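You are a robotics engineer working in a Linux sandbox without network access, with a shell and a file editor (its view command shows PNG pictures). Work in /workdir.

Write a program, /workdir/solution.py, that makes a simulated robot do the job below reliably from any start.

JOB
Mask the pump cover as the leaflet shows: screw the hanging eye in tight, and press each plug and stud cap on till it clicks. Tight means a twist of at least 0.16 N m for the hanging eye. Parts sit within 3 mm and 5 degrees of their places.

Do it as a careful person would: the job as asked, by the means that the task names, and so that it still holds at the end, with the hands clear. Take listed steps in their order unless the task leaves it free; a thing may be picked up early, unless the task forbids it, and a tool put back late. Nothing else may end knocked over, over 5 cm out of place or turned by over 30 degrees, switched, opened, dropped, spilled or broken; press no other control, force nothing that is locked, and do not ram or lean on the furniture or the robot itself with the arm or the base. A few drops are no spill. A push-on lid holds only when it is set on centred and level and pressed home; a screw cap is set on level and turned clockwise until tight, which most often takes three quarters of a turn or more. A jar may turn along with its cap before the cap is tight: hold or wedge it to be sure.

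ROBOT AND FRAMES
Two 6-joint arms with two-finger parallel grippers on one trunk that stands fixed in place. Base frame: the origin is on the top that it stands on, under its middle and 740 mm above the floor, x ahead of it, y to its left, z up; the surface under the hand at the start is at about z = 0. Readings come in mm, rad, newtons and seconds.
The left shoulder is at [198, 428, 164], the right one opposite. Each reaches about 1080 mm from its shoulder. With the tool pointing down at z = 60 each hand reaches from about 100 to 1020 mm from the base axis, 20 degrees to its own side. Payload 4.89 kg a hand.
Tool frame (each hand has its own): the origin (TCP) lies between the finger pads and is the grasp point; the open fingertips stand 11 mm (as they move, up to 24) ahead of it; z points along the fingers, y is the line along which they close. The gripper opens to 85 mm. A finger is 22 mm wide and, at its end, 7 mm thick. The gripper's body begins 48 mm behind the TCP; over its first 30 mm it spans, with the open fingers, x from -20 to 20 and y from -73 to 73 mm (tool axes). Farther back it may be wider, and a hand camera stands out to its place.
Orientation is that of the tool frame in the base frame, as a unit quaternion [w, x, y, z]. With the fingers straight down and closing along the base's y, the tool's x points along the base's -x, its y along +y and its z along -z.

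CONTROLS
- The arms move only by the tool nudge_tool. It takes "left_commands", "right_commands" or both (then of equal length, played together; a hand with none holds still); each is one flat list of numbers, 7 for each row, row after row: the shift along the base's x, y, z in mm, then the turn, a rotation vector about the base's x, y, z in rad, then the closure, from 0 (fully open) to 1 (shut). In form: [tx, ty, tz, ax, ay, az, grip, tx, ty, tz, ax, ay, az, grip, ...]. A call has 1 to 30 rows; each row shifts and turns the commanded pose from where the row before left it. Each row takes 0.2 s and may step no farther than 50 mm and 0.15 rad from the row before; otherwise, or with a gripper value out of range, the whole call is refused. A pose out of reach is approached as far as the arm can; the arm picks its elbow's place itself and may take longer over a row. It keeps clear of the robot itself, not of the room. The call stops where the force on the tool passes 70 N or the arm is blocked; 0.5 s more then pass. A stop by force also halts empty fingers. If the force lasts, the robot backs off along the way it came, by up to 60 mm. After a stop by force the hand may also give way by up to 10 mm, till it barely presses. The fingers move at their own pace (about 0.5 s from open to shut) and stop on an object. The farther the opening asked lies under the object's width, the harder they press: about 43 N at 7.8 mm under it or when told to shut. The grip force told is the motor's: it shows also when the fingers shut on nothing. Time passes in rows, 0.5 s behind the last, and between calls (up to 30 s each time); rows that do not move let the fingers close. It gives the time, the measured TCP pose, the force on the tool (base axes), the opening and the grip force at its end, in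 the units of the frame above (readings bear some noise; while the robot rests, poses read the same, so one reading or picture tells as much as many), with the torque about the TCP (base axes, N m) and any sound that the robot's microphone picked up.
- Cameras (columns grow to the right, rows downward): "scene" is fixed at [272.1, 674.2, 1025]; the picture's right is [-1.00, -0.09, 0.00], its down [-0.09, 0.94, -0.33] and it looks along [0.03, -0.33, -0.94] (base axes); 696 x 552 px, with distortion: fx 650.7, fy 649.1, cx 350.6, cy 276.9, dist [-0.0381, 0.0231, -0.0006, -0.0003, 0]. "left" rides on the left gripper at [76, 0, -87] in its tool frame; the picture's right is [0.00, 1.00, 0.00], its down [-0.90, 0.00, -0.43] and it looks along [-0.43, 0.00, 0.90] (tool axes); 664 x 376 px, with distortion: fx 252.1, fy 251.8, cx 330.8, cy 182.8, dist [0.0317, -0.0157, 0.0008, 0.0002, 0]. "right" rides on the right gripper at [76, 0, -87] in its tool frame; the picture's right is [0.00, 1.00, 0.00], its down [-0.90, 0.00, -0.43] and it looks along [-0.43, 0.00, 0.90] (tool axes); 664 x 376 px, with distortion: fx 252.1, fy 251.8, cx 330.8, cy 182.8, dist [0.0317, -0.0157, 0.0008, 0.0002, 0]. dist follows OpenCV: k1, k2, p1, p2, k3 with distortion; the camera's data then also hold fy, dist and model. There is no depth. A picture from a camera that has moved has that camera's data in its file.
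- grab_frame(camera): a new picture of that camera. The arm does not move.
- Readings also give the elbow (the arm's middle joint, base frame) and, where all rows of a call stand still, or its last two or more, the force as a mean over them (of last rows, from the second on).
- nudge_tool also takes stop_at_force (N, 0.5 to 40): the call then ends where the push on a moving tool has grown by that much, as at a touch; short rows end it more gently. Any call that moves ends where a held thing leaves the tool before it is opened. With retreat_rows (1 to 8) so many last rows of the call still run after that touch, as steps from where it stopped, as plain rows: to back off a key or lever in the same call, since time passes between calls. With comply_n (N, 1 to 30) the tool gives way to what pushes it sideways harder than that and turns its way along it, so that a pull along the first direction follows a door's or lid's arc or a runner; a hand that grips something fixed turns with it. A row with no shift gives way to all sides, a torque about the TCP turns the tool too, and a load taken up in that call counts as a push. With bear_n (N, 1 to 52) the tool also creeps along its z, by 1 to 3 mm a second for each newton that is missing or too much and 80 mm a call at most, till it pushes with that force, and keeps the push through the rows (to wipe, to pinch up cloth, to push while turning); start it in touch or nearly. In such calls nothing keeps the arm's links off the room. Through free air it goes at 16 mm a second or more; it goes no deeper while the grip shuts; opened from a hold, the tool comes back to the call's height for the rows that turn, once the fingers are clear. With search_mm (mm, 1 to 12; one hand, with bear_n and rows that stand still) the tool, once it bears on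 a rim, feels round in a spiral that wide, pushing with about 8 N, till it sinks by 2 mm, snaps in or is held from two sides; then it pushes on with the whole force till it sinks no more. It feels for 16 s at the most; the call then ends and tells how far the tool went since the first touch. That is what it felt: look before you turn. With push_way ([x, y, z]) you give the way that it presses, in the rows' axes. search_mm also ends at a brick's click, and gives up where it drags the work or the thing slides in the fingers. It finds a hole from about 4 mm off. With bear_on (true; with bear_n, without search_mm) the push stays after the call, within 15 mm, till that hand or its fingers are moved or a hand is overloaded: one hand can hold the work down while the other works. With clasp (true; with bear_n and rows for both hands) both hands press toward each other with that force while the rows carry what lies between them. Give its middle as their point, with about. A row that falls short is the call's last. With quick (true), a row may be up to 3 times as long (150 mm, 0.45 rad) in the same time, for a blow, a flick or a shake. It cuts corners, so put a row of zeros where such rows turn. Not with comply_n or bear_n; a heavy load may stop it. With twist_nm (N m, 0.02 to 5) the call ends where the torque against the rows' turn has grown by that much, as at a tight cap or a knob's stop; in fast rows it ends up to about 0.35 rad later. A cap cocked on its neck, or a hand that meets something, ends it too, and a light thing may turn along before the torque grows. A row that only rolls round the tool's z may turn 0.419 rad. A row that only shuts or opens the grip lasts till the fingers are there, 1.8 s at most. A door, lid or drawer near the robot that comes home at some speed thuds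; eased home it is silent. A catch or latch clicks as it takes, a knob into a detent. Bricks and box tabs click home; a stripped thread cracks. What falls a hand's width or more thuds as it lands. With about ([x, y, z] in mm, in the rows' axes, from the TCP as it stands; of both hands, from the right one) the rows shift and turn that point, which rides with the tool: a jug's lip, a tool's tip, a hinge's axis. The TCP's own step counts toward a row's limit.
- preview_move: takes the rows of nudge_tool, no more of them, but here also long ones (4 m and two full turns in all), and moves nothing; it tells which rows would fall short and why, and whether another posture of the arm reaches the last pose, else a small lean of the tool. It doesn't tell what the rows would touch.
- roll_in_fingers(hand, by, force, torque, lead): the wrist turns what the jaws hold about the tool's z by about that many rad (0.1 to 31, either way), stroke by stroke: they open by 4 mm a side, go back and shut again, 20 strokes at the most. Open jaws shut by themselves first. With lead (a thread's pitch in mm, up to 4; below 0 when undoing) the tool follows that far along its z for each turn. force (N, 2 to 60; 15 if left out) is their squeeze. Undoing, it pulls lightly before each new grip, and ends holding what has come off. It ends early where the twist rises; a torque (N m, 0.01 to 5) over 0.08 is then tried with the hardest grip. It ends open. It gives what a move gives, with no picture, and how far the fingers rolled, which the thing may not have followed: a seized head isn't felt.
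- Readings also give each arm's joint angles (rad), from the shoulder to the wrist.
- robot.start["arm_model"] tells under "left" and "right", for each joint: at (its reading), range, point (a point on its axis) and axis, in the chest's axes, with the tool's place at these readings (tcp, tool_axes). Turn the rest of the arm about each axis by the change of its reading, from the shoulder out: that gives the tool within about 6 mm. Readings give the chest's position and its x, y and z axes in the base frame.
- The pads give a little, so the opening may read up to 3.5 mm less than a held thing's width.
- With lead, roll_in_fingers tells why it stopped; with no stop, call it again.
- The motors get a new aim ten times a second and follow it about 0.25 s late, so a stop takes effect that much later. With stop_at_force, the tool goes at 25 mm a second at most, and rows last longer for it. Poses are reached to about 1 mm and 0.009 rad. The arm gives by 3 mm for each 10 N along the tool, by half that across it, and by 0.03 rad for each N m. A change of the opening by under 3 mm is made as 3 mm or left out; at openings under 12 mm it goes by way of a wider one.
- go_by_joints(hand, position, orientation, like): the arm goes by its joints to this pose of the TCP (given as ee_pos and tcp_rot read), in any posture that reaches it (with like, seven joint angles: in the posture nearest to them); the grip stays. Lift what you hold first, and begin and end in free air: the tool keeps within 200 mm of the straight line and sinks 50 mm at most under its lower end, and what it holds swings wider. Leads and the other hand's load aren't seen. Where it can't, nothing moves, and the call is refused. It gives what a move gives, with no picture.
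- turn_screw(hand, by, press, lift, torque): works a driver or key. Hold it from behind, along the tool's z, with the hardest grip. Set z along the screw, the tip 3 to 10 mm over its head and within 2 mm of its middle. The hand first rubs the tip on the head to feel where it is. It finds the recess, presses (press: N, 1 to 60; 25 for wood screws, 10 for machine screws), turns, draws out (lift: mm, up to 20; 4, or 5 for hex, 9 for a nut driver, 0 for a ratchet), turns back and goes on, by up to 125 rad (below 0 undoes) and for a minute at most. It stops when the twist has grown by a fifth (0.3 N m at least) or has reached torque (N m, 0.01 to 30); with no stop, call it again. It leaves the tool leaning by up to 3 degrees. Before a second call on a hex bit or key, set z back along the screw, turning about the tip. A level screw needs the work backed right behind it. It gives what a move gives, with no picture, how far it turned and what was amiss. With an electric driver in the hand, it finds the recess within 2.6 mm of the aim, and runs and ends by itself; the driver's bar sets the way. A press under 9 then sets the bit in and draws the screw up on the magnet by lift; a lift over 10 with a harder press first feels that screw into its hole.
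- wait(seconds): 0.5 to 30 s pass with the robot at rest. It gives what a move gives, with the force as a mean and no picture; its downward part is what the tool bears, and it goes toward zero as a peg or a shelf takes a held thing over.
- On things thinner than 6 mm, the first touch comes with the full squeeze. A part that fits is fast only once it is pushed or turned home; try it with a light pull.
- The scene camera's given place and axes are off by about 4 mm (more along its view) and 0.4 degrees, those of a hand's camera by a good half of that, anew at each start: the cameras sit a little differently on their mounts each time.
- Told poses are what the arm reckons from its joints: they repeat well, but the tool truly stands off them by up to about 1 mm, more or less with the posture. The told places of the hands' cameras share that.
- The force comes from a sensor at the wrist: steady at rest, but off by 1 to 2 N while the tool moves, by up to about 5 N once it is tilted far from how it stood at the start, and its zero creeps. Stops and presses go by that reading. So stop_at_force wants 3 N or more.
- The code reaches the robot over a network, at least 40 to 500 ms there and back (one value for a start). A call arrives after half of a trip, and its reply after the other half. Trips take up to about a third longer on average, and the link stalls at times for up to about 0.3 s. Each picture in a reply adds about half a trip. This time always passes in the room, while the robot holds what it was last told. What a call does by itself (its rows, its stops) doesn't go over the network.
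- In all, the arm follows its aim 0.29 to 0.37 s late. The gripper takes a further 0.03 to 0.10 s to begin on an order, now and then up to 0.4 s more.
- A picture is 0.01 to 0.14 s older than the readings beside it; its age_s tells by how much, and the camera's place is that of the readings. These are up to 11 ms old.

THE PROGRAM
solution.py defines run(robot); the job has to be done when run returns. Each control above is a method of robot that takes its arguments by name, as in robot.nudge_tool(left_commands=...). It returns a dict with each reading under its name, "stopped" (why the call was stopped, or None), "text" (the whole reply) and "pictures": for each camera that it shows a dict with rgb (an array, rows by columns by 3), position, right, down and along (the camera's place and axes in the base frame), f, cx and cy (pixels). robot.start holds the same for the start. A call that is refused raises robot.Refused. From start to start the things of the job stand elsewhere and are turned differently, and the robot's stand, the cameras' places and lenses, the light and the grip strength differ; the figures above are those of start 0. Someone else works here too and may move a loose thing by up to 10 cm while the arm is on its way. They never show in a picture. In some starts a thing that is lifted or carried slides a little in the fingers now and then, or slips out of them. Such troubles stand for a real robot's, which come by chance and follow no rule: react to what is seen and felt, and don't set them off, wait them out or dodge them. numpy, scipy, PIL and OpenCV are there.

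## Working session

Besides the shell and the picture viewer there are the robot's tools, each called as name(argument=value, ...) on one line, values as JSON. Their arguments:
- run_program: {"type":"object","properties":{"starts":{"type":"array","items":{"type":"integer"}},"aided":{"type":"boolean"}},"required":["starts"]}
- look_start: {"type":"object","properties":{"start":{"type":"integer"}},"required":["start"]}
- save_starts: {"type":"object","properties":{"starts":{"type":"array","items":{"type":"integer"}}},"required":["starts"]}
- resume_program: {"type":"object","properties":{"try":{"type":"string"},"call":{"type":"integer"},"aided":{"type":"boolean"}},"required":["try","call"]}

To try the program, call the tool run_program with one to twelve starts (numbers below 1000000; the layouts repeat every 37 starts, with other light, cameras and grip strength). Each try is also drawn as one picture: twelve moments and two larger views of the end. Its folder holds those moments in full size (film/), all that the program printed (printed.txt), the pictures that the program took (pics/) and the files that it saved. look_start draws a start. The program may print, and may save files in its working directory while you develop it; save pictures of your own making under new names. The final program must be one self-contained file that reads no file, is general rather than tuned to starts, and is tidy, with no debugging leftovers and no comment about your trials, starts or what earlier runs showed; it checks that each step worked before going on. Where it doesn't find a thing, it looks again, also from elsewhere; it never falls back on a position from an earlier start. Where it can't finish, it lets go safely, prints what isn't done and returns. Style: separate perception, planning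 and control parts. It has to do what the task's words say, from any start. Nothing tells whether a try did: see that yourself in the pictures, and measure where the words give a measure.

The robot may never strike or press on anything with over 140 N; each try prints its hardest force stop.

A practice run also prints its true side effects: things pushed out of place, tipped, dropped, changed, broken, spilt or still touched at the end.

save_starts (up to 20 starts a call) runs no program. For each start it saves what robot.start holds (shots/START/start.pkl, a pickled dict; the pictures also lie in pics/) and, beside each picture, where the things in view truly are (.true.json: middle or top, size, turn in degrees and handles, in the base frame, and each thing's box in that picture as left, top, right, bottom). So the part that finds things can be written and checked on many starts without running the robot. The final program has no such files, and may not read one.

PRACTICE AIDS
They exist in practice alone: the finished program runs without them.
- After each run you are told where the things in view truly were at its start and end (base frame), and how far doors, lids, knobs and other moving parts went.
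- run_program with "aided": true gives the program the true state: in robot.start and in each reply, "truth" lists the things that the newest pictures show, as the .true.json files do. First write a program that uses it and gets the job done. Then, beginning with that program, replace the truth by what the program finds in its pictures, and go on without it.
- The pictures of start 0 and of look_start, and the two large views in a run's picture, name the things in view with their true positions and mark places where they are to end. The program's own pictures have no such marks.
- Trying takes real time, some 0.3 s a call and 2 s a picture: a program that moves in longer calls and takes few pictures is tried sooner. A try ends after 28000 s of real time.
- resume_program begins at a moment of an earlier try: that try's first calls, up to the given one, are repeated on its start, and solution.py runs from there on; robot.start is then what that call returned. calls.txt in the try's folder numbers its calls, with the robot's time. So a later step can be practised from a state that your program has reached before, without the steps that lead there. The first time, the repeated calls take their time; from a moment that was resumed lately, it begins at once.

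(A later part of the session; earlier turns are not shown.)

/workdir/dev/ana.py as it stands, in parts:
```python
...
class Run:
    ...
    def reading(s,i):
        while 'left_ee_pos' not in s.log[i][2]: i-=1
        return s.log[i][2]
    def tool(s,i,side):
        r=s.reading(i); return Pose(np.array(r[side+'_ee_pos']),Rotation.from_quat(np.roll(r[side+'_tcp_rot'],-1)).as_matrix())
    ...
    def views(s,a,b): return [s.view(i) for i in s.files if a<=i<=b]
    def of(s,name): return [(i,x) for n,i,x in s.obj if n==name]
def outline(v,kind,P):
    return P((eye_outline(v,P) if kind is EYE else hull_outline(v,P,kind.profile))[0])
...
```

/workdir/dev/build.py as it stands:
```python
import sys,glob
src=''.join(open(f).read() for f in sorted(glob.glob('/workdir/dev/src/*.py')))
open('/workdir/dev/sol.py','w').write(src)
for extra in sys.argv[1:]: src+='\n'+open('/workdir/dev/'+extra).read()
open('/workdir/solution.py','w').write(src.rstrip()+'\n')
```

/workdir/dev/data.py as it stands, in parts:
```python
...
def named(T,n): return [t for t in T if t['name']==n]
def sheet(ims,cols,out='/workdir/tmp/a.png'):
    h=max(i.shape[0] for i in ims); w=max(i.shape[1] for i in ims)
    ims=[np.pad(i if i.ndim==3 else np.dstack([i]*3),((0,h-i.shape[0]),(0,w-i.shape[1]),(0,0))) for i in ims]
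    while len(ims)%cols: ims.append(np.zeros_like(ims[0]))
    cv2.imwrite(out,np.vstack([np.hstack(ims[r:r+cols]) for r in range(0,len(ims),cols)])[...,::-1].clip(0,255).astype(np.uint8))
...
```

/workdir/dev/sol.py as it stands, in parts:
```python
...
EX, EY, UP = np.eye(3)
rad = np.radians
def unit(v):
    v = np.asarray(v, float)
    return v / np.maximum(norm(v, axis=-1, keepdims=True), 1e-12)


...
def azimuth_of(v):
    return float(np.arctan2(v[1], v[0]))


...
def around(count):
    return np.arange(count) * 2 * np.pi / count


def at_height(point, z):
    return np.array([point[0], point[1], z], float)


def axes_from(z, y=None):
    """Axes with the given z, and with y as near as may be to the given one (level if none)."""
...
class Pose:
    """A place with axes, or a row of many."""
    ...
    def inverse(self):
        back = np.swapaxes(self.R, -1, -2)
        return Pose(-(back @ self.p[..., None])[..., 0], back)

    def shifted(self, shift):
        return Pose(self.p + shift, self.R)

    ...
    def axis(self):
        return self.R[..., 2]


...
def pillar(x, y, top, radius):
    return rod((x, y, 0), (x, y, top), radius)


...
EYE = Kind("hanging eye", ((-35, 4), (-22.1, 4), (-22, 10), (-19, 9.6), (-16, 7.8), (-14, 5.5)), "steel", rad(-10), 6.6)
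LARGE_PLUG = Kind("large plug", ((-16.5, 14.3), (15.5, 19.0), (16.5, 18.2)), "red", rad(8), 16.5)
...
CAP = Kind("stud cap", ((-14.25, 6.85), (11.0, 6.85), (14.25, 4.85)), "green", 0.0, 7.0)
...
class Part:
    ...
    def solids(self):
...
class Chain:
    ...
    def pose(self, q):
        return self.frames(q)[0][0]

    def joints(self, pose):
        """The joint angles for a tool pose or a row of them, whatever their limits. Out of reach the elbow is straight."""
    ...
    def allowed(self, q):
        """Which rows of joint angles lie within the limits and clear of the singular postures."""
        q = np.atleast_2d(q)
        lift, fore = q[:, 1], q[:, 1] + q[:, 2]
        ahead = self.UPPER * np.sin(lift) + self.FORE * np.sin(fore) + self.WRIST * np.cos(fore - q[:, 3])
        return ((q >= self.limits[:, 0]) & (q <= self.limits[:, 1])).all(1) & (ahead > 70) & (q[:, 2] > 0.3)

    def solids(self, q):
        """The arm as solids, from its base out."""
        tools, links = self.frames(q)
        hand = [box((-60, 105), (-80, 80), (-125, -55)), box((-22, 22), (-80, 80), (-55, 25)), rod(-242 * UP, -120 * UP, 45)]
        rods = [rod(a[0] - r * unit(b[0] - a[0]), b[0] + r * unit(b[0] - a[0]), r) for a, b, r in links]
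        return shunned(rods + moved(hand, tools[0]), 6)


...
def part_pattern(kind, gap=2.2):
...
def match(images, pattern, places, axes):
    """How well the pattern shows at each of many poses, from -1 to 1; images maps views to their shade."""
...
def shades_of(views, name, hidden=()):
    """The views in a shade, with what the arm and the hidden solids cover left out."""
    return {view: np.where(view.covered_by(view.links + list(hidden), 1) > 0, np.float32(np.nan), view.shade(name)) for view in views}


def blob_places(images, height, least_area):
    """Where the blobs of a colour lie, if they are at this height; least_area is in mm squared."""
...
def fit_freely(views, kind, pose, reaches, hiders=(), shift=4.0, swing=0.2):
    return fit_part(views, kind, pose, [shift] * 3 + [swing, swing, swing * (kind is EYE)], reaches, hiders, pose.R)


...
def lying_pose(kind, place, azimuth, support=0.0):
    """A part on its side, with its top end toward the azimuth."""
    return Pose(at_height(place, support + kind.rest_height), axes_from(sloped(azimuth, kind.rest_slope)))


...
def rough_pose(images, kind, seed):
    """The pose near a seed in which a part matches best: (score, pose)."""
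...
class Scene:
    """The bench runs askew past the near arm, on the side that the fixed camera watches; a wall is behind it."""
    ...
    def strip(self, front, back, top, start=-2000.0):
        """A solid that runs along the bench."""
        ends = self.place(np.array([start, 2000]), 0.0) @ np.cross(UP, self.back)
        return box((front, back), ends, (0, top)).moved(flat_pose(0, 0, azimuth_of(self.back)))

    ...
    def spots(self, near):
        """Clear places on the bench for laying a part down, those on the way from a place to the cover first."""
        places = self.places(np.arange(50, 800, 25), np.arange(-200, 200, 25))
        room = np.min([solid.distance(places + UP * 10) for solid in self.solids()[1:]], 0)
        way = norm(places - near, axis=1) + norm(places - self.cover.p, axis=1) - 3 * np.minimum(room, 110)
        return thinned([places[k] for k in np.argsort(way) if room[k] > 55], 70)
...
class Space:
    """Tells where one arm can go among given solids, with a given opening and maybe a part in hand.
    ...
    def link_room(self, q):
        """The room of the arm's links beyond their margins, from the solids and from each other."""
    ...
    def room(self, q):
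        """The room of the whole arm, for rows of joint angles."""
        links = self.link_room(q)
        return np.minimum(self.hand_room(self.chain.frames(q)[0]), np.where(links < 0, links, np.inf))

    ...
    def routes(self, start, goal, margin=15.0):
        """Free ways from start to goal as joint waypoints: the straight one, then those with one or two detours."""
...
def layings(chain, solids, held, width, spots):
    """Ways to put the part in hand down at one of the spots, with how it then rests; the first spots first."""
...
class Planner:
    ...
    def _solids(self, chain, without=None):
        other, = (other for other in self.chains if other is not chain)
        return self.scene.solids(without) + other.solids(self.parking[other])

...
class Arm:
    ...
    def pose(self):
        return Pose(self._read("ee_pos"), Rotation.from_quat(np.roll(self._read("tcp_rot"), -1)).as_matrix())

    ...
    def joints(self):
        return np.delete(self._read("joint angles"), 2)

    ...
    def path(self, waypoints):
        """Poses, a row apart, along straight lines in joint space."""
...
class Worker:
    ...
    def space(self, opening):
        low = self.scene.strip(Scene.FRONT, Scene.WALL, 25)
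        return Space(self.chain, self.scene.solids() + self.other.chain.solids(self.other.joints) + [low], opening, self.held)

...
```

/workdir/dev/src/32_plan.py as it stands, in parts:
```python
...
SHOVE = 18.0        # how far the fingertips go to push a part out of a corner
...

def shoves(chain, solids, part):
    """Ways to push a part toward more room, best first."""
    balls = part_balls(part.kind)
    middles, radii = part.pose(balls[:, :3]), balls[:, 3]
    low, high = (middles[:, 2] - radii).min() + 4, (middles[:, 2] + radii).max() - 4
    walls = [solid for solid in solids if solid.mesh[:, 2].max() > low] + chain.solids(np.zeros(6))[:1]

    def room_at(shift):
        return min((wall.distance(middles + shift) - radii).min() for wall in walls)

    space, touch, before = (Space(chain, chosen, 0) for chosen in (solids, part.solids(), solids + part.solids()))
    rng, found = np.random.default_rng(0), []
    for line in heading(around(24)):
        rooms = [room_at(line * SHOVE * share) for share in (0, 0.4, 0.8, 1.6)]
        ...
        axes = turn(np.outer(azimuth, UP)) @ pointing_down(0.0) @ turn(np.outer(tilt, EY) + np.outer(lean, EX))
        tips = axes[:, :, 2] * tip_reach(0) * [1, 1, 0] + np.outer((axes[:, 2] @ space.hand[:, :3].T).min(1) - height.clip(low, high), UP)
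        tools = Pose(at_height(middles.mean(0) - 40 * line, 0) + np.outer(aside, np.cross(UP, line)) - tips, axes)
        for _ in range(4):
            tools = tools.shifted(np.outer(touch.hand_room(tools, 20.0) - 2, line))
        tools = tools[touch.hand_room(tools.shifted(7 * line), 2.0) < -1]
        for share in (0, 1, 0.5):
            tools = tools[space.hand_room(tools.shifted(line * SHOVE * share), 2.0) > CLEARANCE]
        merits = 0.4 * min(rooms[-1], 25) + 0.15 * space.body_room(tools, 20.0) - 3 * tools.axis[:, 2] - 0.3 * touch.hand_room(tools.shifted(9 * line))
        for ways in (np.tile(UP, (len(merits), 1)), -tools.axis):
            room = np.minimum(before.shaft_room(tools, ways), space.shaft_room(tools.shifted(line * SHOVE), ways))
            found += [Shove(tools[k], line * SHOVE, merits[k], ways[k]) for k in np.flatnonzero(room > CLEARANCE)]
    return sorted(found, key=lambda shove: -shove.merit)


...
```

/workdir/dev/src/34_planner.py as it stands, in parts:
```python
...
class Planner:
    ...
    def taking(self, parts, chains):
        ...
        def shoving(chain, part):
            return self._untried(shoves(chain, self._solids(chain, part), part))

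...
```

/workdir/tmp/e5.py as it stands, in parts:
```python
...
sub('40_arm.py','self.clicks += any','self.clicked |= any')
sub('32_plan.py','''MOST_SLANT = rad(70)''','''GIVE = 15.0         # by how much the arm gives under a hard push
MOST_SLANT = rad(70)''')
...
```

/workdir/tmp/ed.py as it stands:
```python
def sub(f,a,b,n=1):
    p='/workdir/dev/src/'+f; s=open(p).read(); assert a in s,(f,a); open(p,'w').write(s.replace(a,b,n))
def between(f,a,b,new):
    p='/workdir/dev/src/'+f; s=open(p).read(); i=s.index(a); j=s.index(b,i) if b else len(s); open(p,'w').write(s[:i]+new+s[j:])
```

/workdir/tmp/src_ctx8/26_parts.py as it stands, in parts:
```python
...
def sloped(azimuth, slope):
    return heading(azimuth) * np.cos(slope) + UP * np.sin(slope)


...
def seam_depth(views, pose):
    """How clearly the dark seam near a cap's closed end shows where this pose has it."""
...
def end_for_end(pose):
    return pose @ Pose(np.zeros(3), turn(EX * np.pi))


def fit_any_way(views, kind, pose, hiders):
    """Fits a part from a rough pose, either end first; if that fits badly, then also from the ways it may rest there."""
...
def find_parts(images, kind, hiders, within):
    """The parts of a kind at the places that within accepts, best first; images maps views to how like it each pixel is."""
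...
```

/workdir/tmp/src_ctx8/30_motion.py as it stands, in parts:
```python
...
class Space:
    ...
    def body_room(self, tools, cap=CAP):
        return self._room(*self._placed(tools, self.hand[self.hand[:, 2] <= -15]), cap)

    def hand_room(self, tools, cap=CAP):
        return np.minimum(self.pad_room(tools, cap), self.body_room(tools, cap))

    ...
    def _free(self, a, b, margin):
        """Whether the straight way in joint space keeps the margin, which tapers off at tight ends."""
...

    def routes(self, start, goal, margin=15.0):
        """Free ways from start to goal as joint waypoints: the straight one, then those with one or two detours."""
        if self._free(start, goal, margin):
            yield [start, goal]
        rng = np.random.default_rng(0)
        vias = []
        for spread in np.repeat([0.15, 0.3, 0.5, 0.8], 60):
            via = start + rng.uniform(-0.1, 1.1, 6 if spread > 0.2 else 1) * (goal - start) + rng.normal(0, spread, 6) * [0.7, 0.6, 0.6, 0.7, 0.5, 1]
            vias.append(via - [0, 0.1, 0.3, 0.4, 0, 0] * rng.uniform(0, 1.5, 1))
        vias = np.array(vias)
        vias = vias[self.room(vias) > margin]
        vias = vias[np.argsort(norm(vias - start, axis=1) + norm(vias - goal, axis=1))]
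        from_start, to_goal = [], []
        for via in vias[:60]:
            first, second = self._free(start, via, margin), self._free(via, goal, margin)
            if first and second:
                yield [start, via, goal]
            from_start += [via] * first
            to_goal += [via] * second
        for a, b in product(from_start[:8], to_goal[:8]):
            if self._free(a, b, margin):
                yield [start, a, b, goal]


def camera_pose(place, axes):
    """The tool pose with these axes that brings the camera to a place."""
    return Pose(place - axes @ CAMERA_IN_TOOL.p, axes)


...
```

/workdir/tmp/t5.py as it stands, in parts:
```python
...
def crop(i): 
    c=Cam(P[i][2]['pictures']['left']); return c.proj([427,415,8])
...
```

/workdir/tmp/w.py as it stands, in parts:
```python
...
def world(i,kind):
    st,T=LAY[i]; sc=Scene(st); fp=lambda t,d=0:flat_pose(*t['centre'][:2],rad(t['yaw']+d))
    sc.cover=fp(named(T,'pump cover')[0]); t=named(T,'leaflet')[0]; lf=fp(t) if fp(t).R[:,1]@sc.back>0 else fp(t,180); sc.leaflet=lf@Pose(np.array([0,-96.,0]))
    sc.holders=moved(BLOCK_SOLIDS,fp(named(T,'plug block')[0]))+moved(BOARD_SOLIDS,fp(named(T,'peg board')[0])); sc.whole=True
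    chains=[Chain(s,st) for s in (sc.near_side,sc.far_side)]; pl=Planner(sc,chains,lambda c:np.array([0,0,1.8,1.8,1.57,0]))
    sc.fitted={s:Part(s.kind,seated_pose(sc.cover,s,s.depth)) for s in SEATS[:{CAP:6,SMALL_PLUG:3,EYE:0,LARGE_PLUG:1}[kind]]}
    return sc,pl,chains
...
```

View /workdir/tmp/a.png

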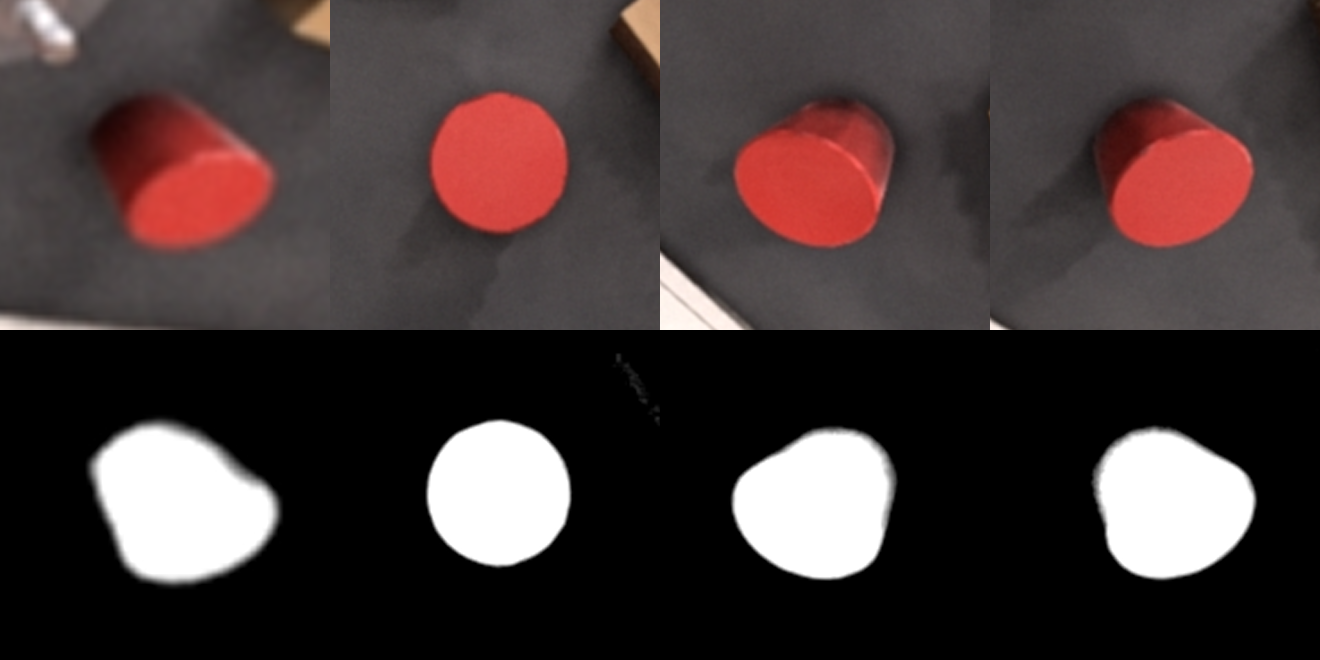

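```bash
cd /workdir && cat dev/src/22_search.py dev/src/24_fit.py
```

```text
# ======================================================================================
# Perception: searching for a thing by its pattern of light and shade
# ======================================================================================

@dataclass(frozen=True, eq=False)
class Pattern:
    """Pairs of points on a thing: in the given shade the first of a pair stands out against the second."""
    shade: str
    pairs: np.ndarray
    second_weight: float = 1.0


def circle_pairs(x, y, z, radius, gap, count):
    """Pairs across a level circle, from inside to outside; the other way with a gap below zero."""
    return np.array([x, y, z]) + heading(around(count))[:, None] * np.array([[radius - gap], [radius + gap]])


def line_pairs(start, end, across, count):
    return np.linspace(start, end, count)[:, None] + np.array([np.negative(across), across])


def plate_pairs(length, width, height, gap, corner=6):
    """Pairs across the edge of a level rectangle."""
    sides = [line_pairs((corner - length, s * width, height), (length - corner, s * width, height), EY * s * gap, 7) for s in (-1, 1)]
    sides += [line_pairs((s * length, corner - width, height), (s * length, width - corner, height), EX * s * gap, 7) for s in (-1, 1)]
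    return np.concatenate(sides)


def cover_pattern(gap):
    rims = [circle_pairs(x, y, z, r, min(gap, r - 1) * (-1 if (x, y, z, r) in COVER_BORES else 1), 12 if r > 15 else 6)
            for x, y, z, r in COVER_CIRCLES]
    return Pattern("light", np.concatenate(rims + [plate_pairs(*COVER_PLATE, gap * 1.5, 20)]))


def leaflet_pattern(gap):
    slope, width = unit(SHEET_RISE), EX * SHEET_HALF_WIDTH
    foot = line_pairs(-0.97 * width, 0.97 * width, -slope * gap, 24)
    sides = [line_pairs(s * width + 10 * slope, s * width + 190 * slope, EX * s * gap, 10) for s in (-1, 1)]
    return Pattern("paper", np.concatenate([foot, *sides]))


def block_pattern(gap):
    holes = [circle_pairs(x, y, BLOCK[2], (r + gap) * 0.75, -(r + gap) * 0.5, 4) for x, y, r in BLOCK_HOLES]
    return Pattern("light", np.concatenate([plate_pairs(*BLOCK, gap), *holes]))


def board_pattern(gap):
    return Pattern("light", plate_pairs(*BOARD, gap))


def ring_pattern():
    spokes = heading(around(12))[:, [2, 0, 1]]
    return Pattern(EYE.colour, np.array([(RING_RADIUS * s, (RING_RADIUS + gap) * s) for s in spokes for gap in (-8, 8)]), 0.7)


def part_pattern(kind, gap=2.2):
    if kind is EYE:
        spokes = heading(around(14))[:, [2, 0, 1]]
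        ring = [(RING_RADIUS * s, RING_RADIUS * s + 6.5 * way) for s in spokes for way in (s, -s, EX, -EX)
                if s[2] > -0.85 or way @ s <= 0]
        shank = [(h * UP + r * s, h * UP + (r + 7) * s) for h, r in ((-19, 6), (-20, 6), (-30, 0.5)) for s in heading(around(6))]
        return Pattern(kind.colour, np.array(ring + shank), 0.8)
    heights = np.linspace(gap - kind.foot, kind.top - gap, 4)
    sides = [circle_pairs(0, 0, h, kind.radius_at(h), gap, 8) for h in heights]
    ends = [circle_pairs(0, 0, h, kind.radius_at(h) * 0.6, 0, 5) + np.sign(h) * gap * np.array([-UP, UP])
            for h in (-kind.foot, kind.top)]
    return Pattern(kind.colour, np.concatenate(sides + ends), 0.5)


def match(images, pattern, places, axes):
    """How well the pattern shows at each of many poses, from -1 to 1; images maps views to their shade."""
    scores = []
    for first in range(0, len(places), 1000):
        turned = pattern.pairs.reshape(-1, 3) @ np.swapaxes(axes[first:first + 1000], 1, 2)
        points = (places[first:first + 1000, None] + turned).astype(np.float32)
        total, seen = 0, 0
        for view, image in images.items():
            values = view.sample(image, view.project(points))
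            contrast = np.tanh(values[:, 0::2] - pattern.second_weight * values[:, 1::2])
            total, seen = total + np.nansum(contrast, 1), seen + np.isfinite(contrast).sum(1)
        scores.append(total / np.maximum(seen, len(pattern.pairs) * (0.3 + 0.3 * len(images))))
    return np.concatenate(scores)


def best_matches(images, pattern, places, axes, count=1, apart=0.0):
    """The best poses among all the places, each taken with all the axes; no two of them alike."""
    places, axes = np.repeat(places, len(axes), 0), np.tile(axes, (len(places), 1, 1))
    scores, found = match(images, pattern, places, axes), []
    while len(found) < count and np.isfinite(scores).any():
        best = scores.argmax()
        found.append(Pose(places[best], axes[best]))
        scores[norm(places - places[best], axis=1) + 20 * norm(axes - axes[best], axis=(1, 2)) <= apart] = -np.inf
    return found


def climb(images, pattern, pose, spread, rounds=6):
    """Improves a pose by ever smaller random steps (shift, turn along the base's axes); gives (score, pose)."""
    rng, score = np.random.default_rng(0), -1.0
    for scale in np.geomspace(1, 0.12, rounds):
        steps = rng.normal(0, scale, (40 * np.count_nonzero(spread), 6)) * spread
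        steps[0] = 0
        places, axes = pose.p + steps[:, :3], turn(steps[:, 3:]) @ pose.R
        scores = match(images, pattern, places, axes)
        score, pose = float(scores.max()), Pose(places[scores.argmax()], axes[scores.argmax()])
    return score, pose


def level_spread(shift, yaw):
    return np.array([shift, shift, 0, 0, 0, yaw], float)


def grid(middle, radius, step):
    ticks = np.arange(-(radius // step), radius // step + 1) * step
    offsets = np.stack([*np.meshgrid(ticks, ticks), np.zeros((len(ticks),) * 2)], -1).reshape(-1, 3)
    return middle + offsets[norm(offsets, axis=1) <= radius]


def yaws(angles):
    return turn(np.multiply.outer(angles, UP))


def shades_of(views, name, hidden=()):
    """The views in a shade, with what the arm and the hidden solids cover left out."""
    return {view: np.where(view.covered_by(view.links + list(hidden), 1) > 0, np.float32(np.nan), view.shade(name)) for view in views}


def blob_places(images, height, least_area):
    """Where the blobs of a colour lie, if they are at this height; least_area is in mm squared."""
    places = []
    for view, image in images.items():
        _, _, stats, middles = cv2.connectedComponentsWithStats((image > 0.5).astype(np.uint8))
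        if len(middles) > 1:
            places += [place for place, area in zip(view.on_level(middles[1:], height), stats[1:, 4])
                       if area / view.scale(place) ** 2 > least_area and norm(place - view.camera.p) < 800]
    return places


def thinned(places, apart):
    kept = []
    for place in places:
        if all(norm(place - other) > apart for other in kept):
            kept.append(place)
    return kept


def find_cover(views, places):
    """The cover, if its large bore lies over one of the places: (score, pose)."""
    images, (x, y, z, _) = shades_of(views, "light"), COVER_CIRCLES[0]
    rims = np.concatenate([circle_pairs(0, 0, z, r, gap, 8) for (*_, r), gap in zip(COVER_CIRCLES, (-5, 5))])
    found = []
    for bore in best_matches(images, Pattern("light", rims), places, np.eye(3)[None], 6, 20):
        axes = yaws(around(72))
        middles = bore.p - axes @ [x, y, 0]
        for best in np.argsort(-match(images, cover_pattern(4), middles, axes))[:2]:
            found.append(climb(images, cover_pattern(3), Pose(middles[best], axes[best]), level_spread(2, 0.03), 3))
    return max(found, key=lambda pair: pair[0])


def find_leaflet(views, places, facing):
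    """The leaflet, if its foot is near one of the places and it leans about the given way: (score, pose)."""
    images = shades_of(views, "paper")
    axes = yaws(azimuth_of(facing) - np.pi / 2 + rad(np.arange(-36, 37, 6)))
    rough = best_matches(images, leaflet_pattern(12), places, axes, 4, 25)
    return max((climb(images, leaflet_pattern(4), pose, level_spread(8, 0.04)) for pose in rough), key=lambda pair: pair[0])


def find_holder(views, pattern, places):
    """A wooden holder near one of the places: (score, pose)."""
    images, found = shades_of(views, "light"), [(0.0, None)]
    for place in places:
        for pose in best_matches(images, pattern(7), grid(at_height(place, 0), 18, 6), yaws(around(48)), 2, 15):
            pose = climb(images, pattern(4), pose, level_spread(3, 0.05), 3)[1]
            found.append(climb(images, pattern(2), pose, level_spread(1, 0.015), 4))
    return max(found, key=lambda pair: pair[0])


# ======================================================================================
# Perception: fitting a thing's outline to the edges in the pictures
# ======================================================================================

def image_normals(view, pose, points, tangents, outward):
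    """Unit normals, in the picture, of an outline given in the thing's frame."""
    pixels = view.project(pose(points))
    along, out = (view.project(pose(points + 0.2 * way)) - pixels for way in (tangents, outward))
    normals = unit(along[:, ::-1] * [1, -1])
    return normals * np.sign((normals * out).sum(1, keepdims=True))


def cover_outline(view, pose):
    """The cover's machined edges: points in its frame, and their normals in the picture."""
    spokes = [heading(around(int(14 + 1.5 * r))) for *_, r in COVER_CIRCLES]
    points = np.vstack([np.array(centre) + r * s for (*centre, r), s in zip(COVER_CIRCLES, spokes)])
    spokes = np.vstack(spokes)
    return points, image_normals(view, pose, points, np.cross(UP, spokes), spokes)


def hull_outline(view, pose, profile):
    """The silhouette of a convex turned shape, with a point for each mm."""
    rims = np.vstack([h * UP + r * heading(around(48)) for h, r in profile])
    pixels = view.project(pose(rims))
    hull = cv2.convexHull(pixels.astype(np.float32), returnPoints=False)[:, 0]
    hull = np.append(hull, hull[0])
    edges = np.diff(pixels[hull], axis=0)
    run = np.r_[0, np.cumsum(norm(edges, axis=1) + 1e-6)]
    marks = np.arange(0.5, run[-1] / view.scale(pose.p)) * view.scale(pose.p)
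    points = np.column_stack([np.interp(marks, run, coordinate) for coordinate in rims[hull].T])
    return points, unit(edges[np.searchsorted(run, marks) - 1][:, ::-1] * [1, -1])


def eye_outline(view, pose):
    """The silhouettes of ring, collar and stem, where they do not overlap."""
    camera = pose.local(view.camera.p)
    spokes = heading(around(72))[:, [2, 0, 1]]
    tangents = np.cross(EX, spokes)
    across = unit(np.cross(tangents, RING_RADIUS * spokes - camera))
    spokes, tangents, across = np.tile(spokes, (2, 1)), np.tile(tangents, (2, 1)), np.vstack([across, -across])
    ring = RING_RADIUS * spokes + RING_TUBE * across
    pieces = [(ring, image_normals(view, pose, ring, tangents, across)),
              hull_outline(view, pose, EYE.profile[2:]), hull_outline(view, pose, EYE.profile[:2])]
    points, normals = map(np.vstack, zip(*pieces))
    x, y, z = np.moveaxis(points[:, None] + unit(camera - points)[:, None] * np.arange(-36, 37, 1.5)[:, None], -1, 0)
    in_ring = np.hypot(np.hypot(y, z) - RING_RADIUS, x) < RING_TUBE - 0.3
    in_shank = np.hypot(x, y) < np.interp(z, *np.transpose(EYE.profile), left=0, right=0) - 0.3
    free = ~(in_ring | in_shank & (z > 0.3 - EYE.foot)).any(1)
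    return points[free], normals[free]


def in_sight(view, points, solids):
    """Which points are hidden neither by the fingers nor by the solids."""
    lines = points[:, None] + unit(view.camera.p - points)[:, None] * np.arange(2, 70, 3.0)[:, None]
    seen = view.shows(points)
    for solid in solids:
        if solid.distance(points).min(initial=np.inf) < 70:
            seen &= solid.distance(lines).min(1) > -0.5
    return seen


def trace(view, shade, pixels, normals, reach, signed):
    """How far along each normal the strongest edge lies, in pixels; not a number where there is none."""
    steps = np.arange(-reach - 2.5, reach + 2.51, 0.25)
    values = view.sample(view.shade(shade), pixels[:, None] + steps[:, None] * normals[:, None])
    fall, steps = np.nan_to_num(values[:, :-4] - values[:, 4:]), steps[2:-2]
    best = ((fall if signed else np.abs(fall)) * (np.abs(steps) <= reach) / (1 + (steps / reach) ** 2 / 2)).argmax(1)
    peak = fall[np.arange(len(fall)), best][:, None]
    weights = np.maximum(fall * np.sign(peak) - 0.5 * np.abs(peak), 0) * (np.abs(steps - steps[best, None]) <= 2)
    offsets = weights @ steps / (weights.sum(1) + 1e-9)
    strong = (peak if signed else np.abs(peak))[:, 0] > 0.12
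    return np.where(strong & (np.abs(offsets) <= reach), offsets, np.nan)


@dataclass
class Fit:
    pose: Pose
    support: float      # the share of the visible outline that lies on an edge
    seen: int           # how many points of the outline were visible


def fit_outline(views, outline, shade, pose, slack, reaches, hiders=(), frame=np.eye(3), mount=None, starts=None):
    """Moves a pose till its outline lies on the edges within reach (mm).

    slack is how far it may shift and turn along the frame's axes. A mount that is given is adjusted too;
    starts then tell where the thing seems to be in each view.
    """
    slack = np.r_[slack, Mount.SPREAD * (mount is not None)]
    free = np.flatnonzero(slack)
    state = np.r_[np.zeros(6), views[0].mount.step / Mount.SPREAD * (mount is not None)]

    def posed(x):
        step = x * slack
        return Pose(pose.p + frame @ step[:3], turn(frame @ step[3:6]) @ pose.R)

    def misses(x):
        at = posed(x)
        return np.concatenate([((view.project(at(points), view.told.stepped(x[6:] * slack[6:]) if mount else None)
                                 - targets) * normals).sum(1) for view, points, normals, targets in marks])

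    for reach in reaches:
        marks, seen = [], 0
        for view, at in zip(views, starts or [posed(state)] * len(views)):
            if not view.faces(at.p):
                continue
            points, normals = outline(view, at)
            pixels, visible = view.project(at(points)), in_sight(view, at(points), hiders(at) if callable(hiders) else hiders)
            offsets = trace(view, shade, pixels, normals, max(1.5, round(reach * view.scale(at.p))), shade.endswith("tint"))
            found = visible & np.isfinite(offsets)
            marks.append((view, points[found], normals[found], (pixels + offsets[:, None] * normals)[found]))
            seen += int(visible.sum())
        if not seen:
            return Fit(pose, 0.0, 0)
        miss = misses(state)
        slopes = np.column_stack([(misses(state + 1e-4 * np.eye(12)[k]) - miss) / 1e-4 for k in free])
        change = np.zeros(len(free))
        for width in np.geomspace(20 if starts else reach, max(reach / 4, 0.4), 6):
            weighted = slopes.T / (1 + ((miss + slopes @ change) / width) ** 2)
            change = -np.linalg.solve(weighted @ slopes + np.eye(len(free)), weighted @ miss + state[free])
        state[free] += change
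        starts = None
        if mount:
            mount.step = state[6:] * slack[6:]
    support = np.exp(-0.5 * (misses(state) / 0.6) ** 2).sum() / seen
    return Fit(posed(state), float(support), seen)


def fit_cover(views, pose, reaches, others=(), **calibration):
    def hiders(at):
        return [solid.moved(at) for solid in COVER_BOSSES + COVER_STUDS] + list(others)

    return fit_outline(views, cover_outline, "light", pose, [10, 10, 0.05, 0, 0, 0.1], reaches, hiders, **calibration)


def calibrate(views, pose, others):
    """Finds the cover and the true mount of the camera together, from views that differ well."""
    starts = []
    for view in views:
        rough = climb(shades_of([view], "light"), cover_pattern(4), pose, np.array([4, 4, 2, 0, 0, 0.01]), 4)[1]
        starts.append(fit_outline([view], cover_outline, "light", rough, [10, 10, 5, 0.02, 0.02, 0.1], (4, 3, 2)).pose)
    return fit_cover(views, at_bench(pose), (2, 2, 1.5, 1, 1), others, mount=views[0].mount, starts=starts)


def at_bench(pose):
    return Pose(at_height(pose.p, 0), pose.R)


def fit_part(views, kind, pose, slack, reaches, hiders=(), frame=np.eye(3)):
    if kind is EYE:
        return fit_outline(views, eye_outline, kind.colour, pose, slack, reaches, hiders, frame)
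    return fit_outline(views, lambda view, at: hull_outline(view, at, kind.profile), f"{kind.colour} tint",
                       pose, slack, reaches, hiders, frame)


def fit_freely(views, kind, pose, reaches, hiders=(), shift=4.0, swing=0.2):
    return fit_part(views, kind, pose, [shift] * 3 + [swing, swing, swing * (kind is EYE)], reaches, hiders, pose.R)
```

```bash
cd /workdir && grep -hE "\] inspect <(red|blue|green)" runs/03[0126]*/trace.txt | awk '{for(i=1;i<=NF;i++) if($i ~ /^s0/) print substr($i,2,3), $3}' | sort | uniq -c; grep -E "\] inspect <(red|blue|green).* s0\.[0-5]" runs/03[0126]*/trace.txt | cut -c1-150; grep -B8 -A3 "does not go" runs/032_start4[45]/trace.txt | cut -c23-200
```

```text
      1 0.3 <red
      2 0.4 <red
      1 0.5 <green
     15 0.6 <blue
      6 0.6 <green
      2 0.6 <red
     27 0.7 <blue
     39 0.7 <green
      6 0.7 <red
     80 0.8 <blue
    167 0.8 <green
     27 0.8 <red
     15 0.9 <blue
     65 0.9 <green
      4 0.9 <red
runs/032_start45/trace.txt:[230] inspect <red [   9.3 -135.2   21.4] az29 el74 s0.44 l0.55> 
runs/032_start61/trace.txt:[209] inspect <red [180.5 498.8  17.3] az0 el90 s0.49 l0.54> 
runs/036_start5/trace.txt:[45] inspect <red [482.6 259.5  34.2] az34 el-53 s0.32 l0.55> 
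runs/036_start8/trace.txt:[379] inspect <green [ 227.6 -296.6    7. ] az-43 el0 s0.53 l0.63> 
.txt-[383] review  
.txt-[383] inspect <green [279.9 108.9   7. ] az118 el0 s0.91 l0.63> 
.txt-[383] taking left <green [279.9 108.9   7. ] az118 el0 s0.91 l0.63> direct tilt-24 slant66 w14/26 m11.9 
.txt-[390] pick w11.2 
.txt-[390] seating [281.8 362.8  44.5] m4.9 lean66 seat4 
.txt-[393] fit_cover d[-0.2  0.2 -0. ] 0.17 s0.73 n201 
.txt-[396] feel_for_hole [286.6 361.4  35.5] None 
.txt-[396] lead_in False off[ 4.8 -1.4 -9. ] F[-5.3  2.2 -1.7] 
.txt:[396] !! stand_in_seat the stud cap does not go into its seat
.txt-[399] laying [296.3  88.4  27.9] m15.4 lean-24 (8s)
.txt-[406] lay None (9s)
.txt-[406] taking left <green [301.1  88.4   7.6] az180 el-0 s0.91 l1.00> direct tilt-39 slant51 w14/26 m15.8 

.txt-[230] review  
.txt-[230] inspect <red [   9.3 -135.2   21.4] az29 el74 s0.44 l0.55> 
.txt-[230] taking right <red [   9.3 -135.2   21.4] az29 el74 s0.44 l0.55> direct tilt0 slant16 w38/50 m16.7 
.txt-[237] pick w36.0 
.txt-[237] seating [ 271.  -217.2   84. ] m5.4 lean-16 seat1 
.txt-[240] fit_cover d[-0.7  0.1 -0. ] 0.21 s0.55 n284 
.txt-[243] feel_for_hole [ 265.7 -213.9   87. ] stopped in row 1 (right hand): it sank and bears again, or is held fro 
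.txt-[243] lead_in False off[-4.6  3.2  3. ] F[0.3 0.4 2.8] 
.txt:[243] !! stand_in_seat the large plug does not go into its seat
.txt-[246] laying [ 473.5 -232.    43. ] m16.7 lean-16 (7s)
.txt-[253] lay None (7s)
.txt-[253] taking right <red [ 477.1 -230.4   23. ] az-123 el90 s0.44 l1.00> direct tilt-0 slant0 w38/50 m16.7 (3s)
```

```bash
cd /workdir && export OMP_NUM_THREADS=1 && ls runs/032_start61/pics | head -2; cat > tmp/r1.py <<'EOF'
import sys; sys.path.insert(0,'/workdir/dev')
from ana import *
ims=[]
for run,hi in (('036_5',45),('032_45',230)):
    R=Run(run); V=R.views(hi-7,hi); t=named(V[0].truth,'large plug')[0]; p=np.array(t['centre']); print(t)
    f=fit_freely(V,LARGE_PLUG,Pose(p),(3.5,3,2,1.5)); print(f.pose.p,f.pose.axis,f.support)
    images=shades_of(V,'red'); s,P=rough_pose(images,LARGE_PLUG,blob_places(images,21.5,110)[0]); print('rough',s,P.p,P.axis,'true',match(images,part_pattern(LARGE_PLUG),f.pose.p[None],f.pose.R[None]))
    ims+=[crop(v,p,35,440,outline(v,LARGE_PLUG,f.pose)) for v in V]
sheet(ims,3)
EOF
python3 tmp/r1.py
```

```text
000_left.json
000_left.png
{'name': 'large plug', 'centre': [488.0, 262.0, 17.0], 'size': [38.0, 38.0, 33.0], 'yaw': 178.0, 'tilt': 0, 'foot_top_z': [0.0, 33.0]}
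[487.7  263.06  16.96] [-0.01 -0.    1.  ] 0.8564734796949379
rough 0.5608746967618428 [485.75 262.17  20.73] [0.03 0.04 1.  ] true [0.55]
{'name': 'large plug', 'centre': [13.0, -133.0, 17.0], 'size': [38.0, 38.0, 33.0], 'yaw': 139.0, 'tilt': 0, 'foot_top_z': [0.0, 33.0]}
[  12.49 -133.21   16.92] [ 0.01 -0.01  1.  ] 0.8332567196111407
rough 0.5651040455651661 [  13.91 -132.88   19.39] [0.02 0.   1.  ] true [0.55]
```

View /workdir/tmp/a.png

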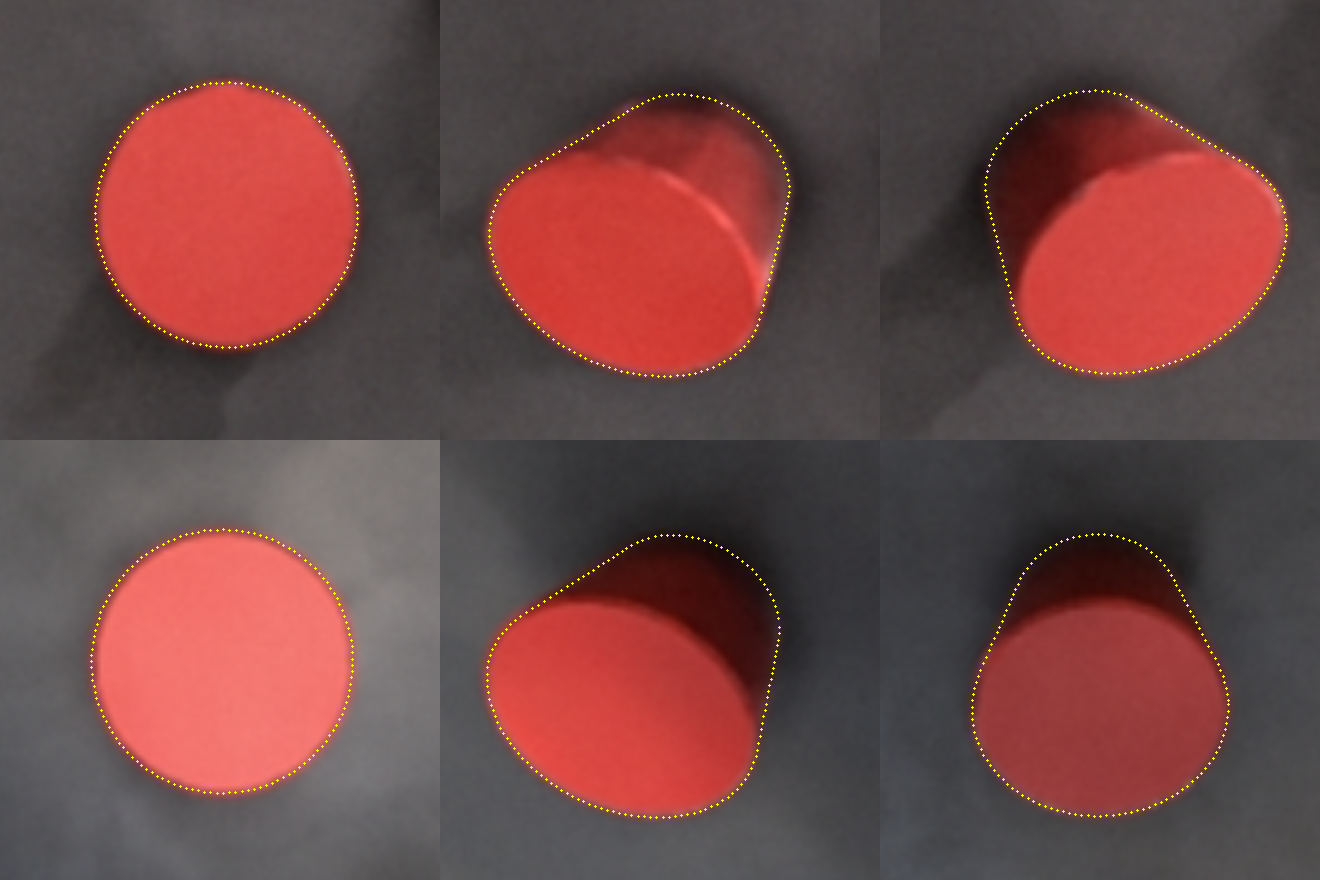

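```bash
cd /workdir/tmp && export OMP_NUM_THREADS=1 && cat > e6.py <<'EOF'
from ed import *
between('26_parts.py','def fit_any_way(','def find_parts(','''def fit_any_way(views, kind, pose, hiders):
    """Fits a part from a rough pose, either end first; if that fits badly, then also from the ways it may rest there."""
    def best_from(starts, reaches=(3.5, 3, 2, 1.5)):
        fits = [fit_freely(views, kind, start, reaches, hiders) for start in starts]
        return max(fits, key=lambda fit: fit.support + (1.5 * seam_depth(views, fit.pose) if kind is CAP else 0))

    fit = best_from([pose] if kind is EYE else [pose, end_for_end(pose)])
    if kind is not EYE and fit.support < 0.65:
        ways = [UP, -UP] + [sloped(azimuth, kind.rest_slope) for azimuth in around(8)]
        starts = [Pose(place, axes_from(way)) for way in ways for place in (fit.pose.p, at_height(fit.pose.p, kind.rest_height))]
        fit = best_from([fit.pose, best_from(starts, (7, 5, 3.5, 2)).pose])
    return fit


''')
EOF
python3 e6.py && cd .. && python3 dev/build.py && cat > tmp/r2.py <<'EOF'
import sys,time; sys.path.insert(0,'/workdir/dev')
from ana import *
for run,hi,kind in (('036_5',45,LARGE_PLUG),('032_45',230,LARGE_PLUG),('032_61',209,LARGE_PLUG),('036_8',379,CAP)):
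    R=Run(run); V=R.views(hi-7,hi); t0=time.time()
    print([t['centre'] for t in named(V[0].truth,kind.name)],[(p.pose.p,p.pose.axis,round(p.support,2)) for p in find_parts(shades_of(V,kind.colour),kind,[],lambda p:True)],time.time()-t0)
EOF
python3 tmp/r2.py
```

```text
[[488.0, 262.0, 17.0]] [(array([487.73, 263.09,  16.94]), array([0., 0., 1.]), 0.85), (array([668.27,  98.73,  11.98]), array([ 0.75, -0.33, -0.58]), 0.62), (array([595.52,  52.28,  12.45]), array([0.25, 0.1 , 0.96]), 0.45)] 2.0119593143463135
[[13.0, -133.0, 17.0]] [(array([  12.49, -133.22,   16.92]), array([0., 0., 1.]), 0.83)] 0.2685229778289795
[[183.0, 500.0, 17.0]] [(array([182.94, 499.13,  16.93]), array([0., 0., 1.]), 0.74)] 0.9043436050415039
[[227.0, -296.0, 7.0], [268.0, -167.0, 19.0], [380.0, -237.0, 30.0]] [(array([ 381.63, -487.26,   10.72]), array([-0.94, -0.17, -0.29]), 0.69), (array([ 227.61, -296.59,    7.  ]), array([ 0.73, -0.69,  0.  ]), 0.53), (array([ 266.13, -171.68,   24.71]), array([-0.69, -0.4 ,  0.61]), 0.38), (array([ 380.28, -236.3 ,   28.74]), array([-0., -0., -1.]), 0.72)] 2.480306386947632
```

```bash
cd /workdir && export OMP_NUM_THREADS=1 && cat > tmp/r3.py <<'EOF'
import sys; sys.path.insert(0,'/workdir/tmp')
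from w import *
R=Run('036_68'); sc,pl,ch=world(31,CAP); sc.fitted={}; q=np.delete(R.reading(199)['left_joint angles'],2)
i,(n,P,T)=R.of('pick')[0]; held=Part(CAP,Pose(*T).inverse()@Pose(*P)); sp=Space(ch[0],pl._solids(ch[0])+[sc.strip(Scene.FRONT,Scene.WALL,25)],14,held)
print(q,sp.room(q[None]),sp.link_room(q[None]),ch[0].allowed(q),ch[0].limits.T)
t0=time.time(); out=[]
for pla,_ in list(layings(ch[0],pl._solids(ch[0]),held,14,sc.spots(P[0])))[:90:3]:
    r=next(sp.routes(q,ch[0].joints(pla.tool.shifted(UP*45))),None); out.append(len(r) if r else 0)
print(out,time.time()-t0)
EOF
python3 tmp/r3.py
```

```text
[ 1.92 -0.01  2.5   1.6   2.11 -0.39] [19.8] [3.8] [ True] [[-2.91 -1.6   0.09 -1.09  0.4  -2.99]
 [ 2.91  1.89  2.8   4.7   2.74  2.99]]
[3, 0, 3, 4, 3, 0, 0, 3, 0, 0, 0, 0, 4, 0, 0, 0, 4, 0, 0, 0, 0, 4, 0, 0] 26.50342082977295
```

```bash
cd /workdir/tmp && export OMP_NUM_THREADS=1 && cat > e6.py <<'EOF'
from ed import *
between('30_motion.py','    def routes(','def camera_pose(','''    def _vias(self, start, goal, margin):
        """Free postures about the way from start to goal, more of them above it; the smallest detours first."""
        rng, vias = np.random.default_rng(0), []
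        for spread in np.repeat([0.15, 0.3, 0.5, 0.8], 60):
            via = start + rng.uniform(-0.1, 1.1, 6 if spread > 0.2 else 1) * (goal - start)
            via += rng.normal(0, spread, 6) * [0.7, 0.6, 0.6, 0.7, 0.5, 1]
            vias.append(via - [0, 0.1, 0.3, 0.4, 0, 0] * rng.uniform(0, 1.5, 1))
        vias = np.array(vias)[self.room(vias) > margin]
        return vias[np.argsort(norm(vias - start, axis=1) + norm(vias - goal, axis=1))]

    def _grow(self, ways, via, margin):
        """Adds a way that goes on from the nearest of the ways to a via, or a step toward it; tells whether it gets there."""
        way = min(ways, key=lambda way: norm(way[-1] - via))
        for end in (via, way[-1] + 0.3 * unit(via - way[-1])):
            if self.room(end)[0] > margin and self._free(way[-1], end, margin):
                ways.append(way + [end])
                return end is via
        return False

    def routes(self, start, goal, margin=15.0):
        """Free ways from start to goal as joint waypoints: the straight one, those with one detour, then longer ones."""
        if self._free(start, goal, margin):
            yield [start, goal]
        vias = self._vias(start, goal, margin)
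        for via in vias[:60]:
            if self._free(start, via, margin) and self._free(via, goal, margin):
                yield [start, via, goal]
        outward, homeward = [[start]], [[goal]]
        for via in vias:
            if self._grow(outward, via, margin) & self._grow(homeward, via, margin):
                yield outward[-1] + homeward[-1][-2::-1]


''')
sub('32_plan.py','''        merits = 0.4 * min(rooms[-1], 25) + 0.15 * space.body_room(tools, 20.0) - 3 * tools.axis[:, 2] - 0.3 * touch.hand_room(tools.shifted(9 * line))
''','''        gain = 0.4 * min(rooms[-1], 25) + 0.25 * min(norm((middles[0] + line * SHOVE * 1.6 - base)[:2]), 200)
        merits = gain + 0.15 * space.body_room(tools, 20.0) - 3 * tools.axis[:, 2] - 0.3 * touch.hand_room(tools.shifted(9 * line))
''')
sub('32_plan.py','''def shoves(chain, solids, part):
    """Ways to push a part toward more room, best first."""''','''def shoves(chain, solids, part, base):
    """Ways to push a part toward more room and away from an arm's base, best first."""''')
sub('32_plan.py',''' + chain.solids(np.zeros(6))[:1]''',''' + [pillar(*base[:2], 100, 75)]''')
sub('34_planner.py','shoves(chain, self._solids(chain, part), part)','shoves(chain, self._solids(chain, part), part, near.shoulder)')
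EOF
python3 e6.py && cd .. && python3 dev/build.py && python3 tmp/r3.py && python3 - <<'EOF'
import sys; sys.path.insert(0,'/workdir/tmp')
from w import *
sc,pl,ch=world(31,CAP); part=Part(CAP,lying_pose(CAP,np.array([15.5,288.5,0]),rad(37)),1.,1.)
for c in ch:
    S=shoves(c,pl._solids(c),part,ch[0].shoulder); print(c.side,len(S),[(round(np.degrees(azimuth_of(s.shift))),round(s.merit,1),round(np.degrees(np.arccos(-s.tool.R[2,2])))) for s in S[:12]])
EOF
```

```text
[ 1.92 -0.01  2.5   1.6   2.11 -0.39] [19.8] [3.8] [ True] [[-2.91 -1.6   0.09 -1.09  0.4  -2.99]
 [ 2.91  1.89  2.8   4.7   2.74  2.99]]
[3, 0, 3, 5, 3, 8, 6, 3, 12, 0, 14, 14, 10, 0, 14, 15, 7, 0, 12, 0, 15, 0, 13, 11] 37.97502946853638
left 200 [(-150, np.float64(53.1), 40), (-165, np.float64(53.0), 41), (-150, np.float64(52.6), 40), (-150, np.float64(52.1), 45), (-150, np.float64(52.1), 45), (-135, np.float64(50.8), 48), (-135, np.float64(50.8), 48), (-135, np.float64(50.0), 43), (-135, np.float64(49.6), 39), (150, np.float64(49.6), 56), (150, np.float64(49.6), 56), (150, np.float64(48.7), 61)]
right 162 [(-165, np.float64(55.0), 22), (-165, np.float64(55.0), 22), (-150, np.float64(53.6), 32), (-165, np.float64(53.4), 38), (-165, np.float64(53.4), 38), (-150, np.float64(53.2), 23), (-150, np.float64(53.2), 23), (-150, np.float64(53.0), 40), (-150, np.float64(53.0), 40), (-150, np.float64(52.9), 36), (-150, np.float64(52.9), 36), (-150, np.float64(52.8), 29)]
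```

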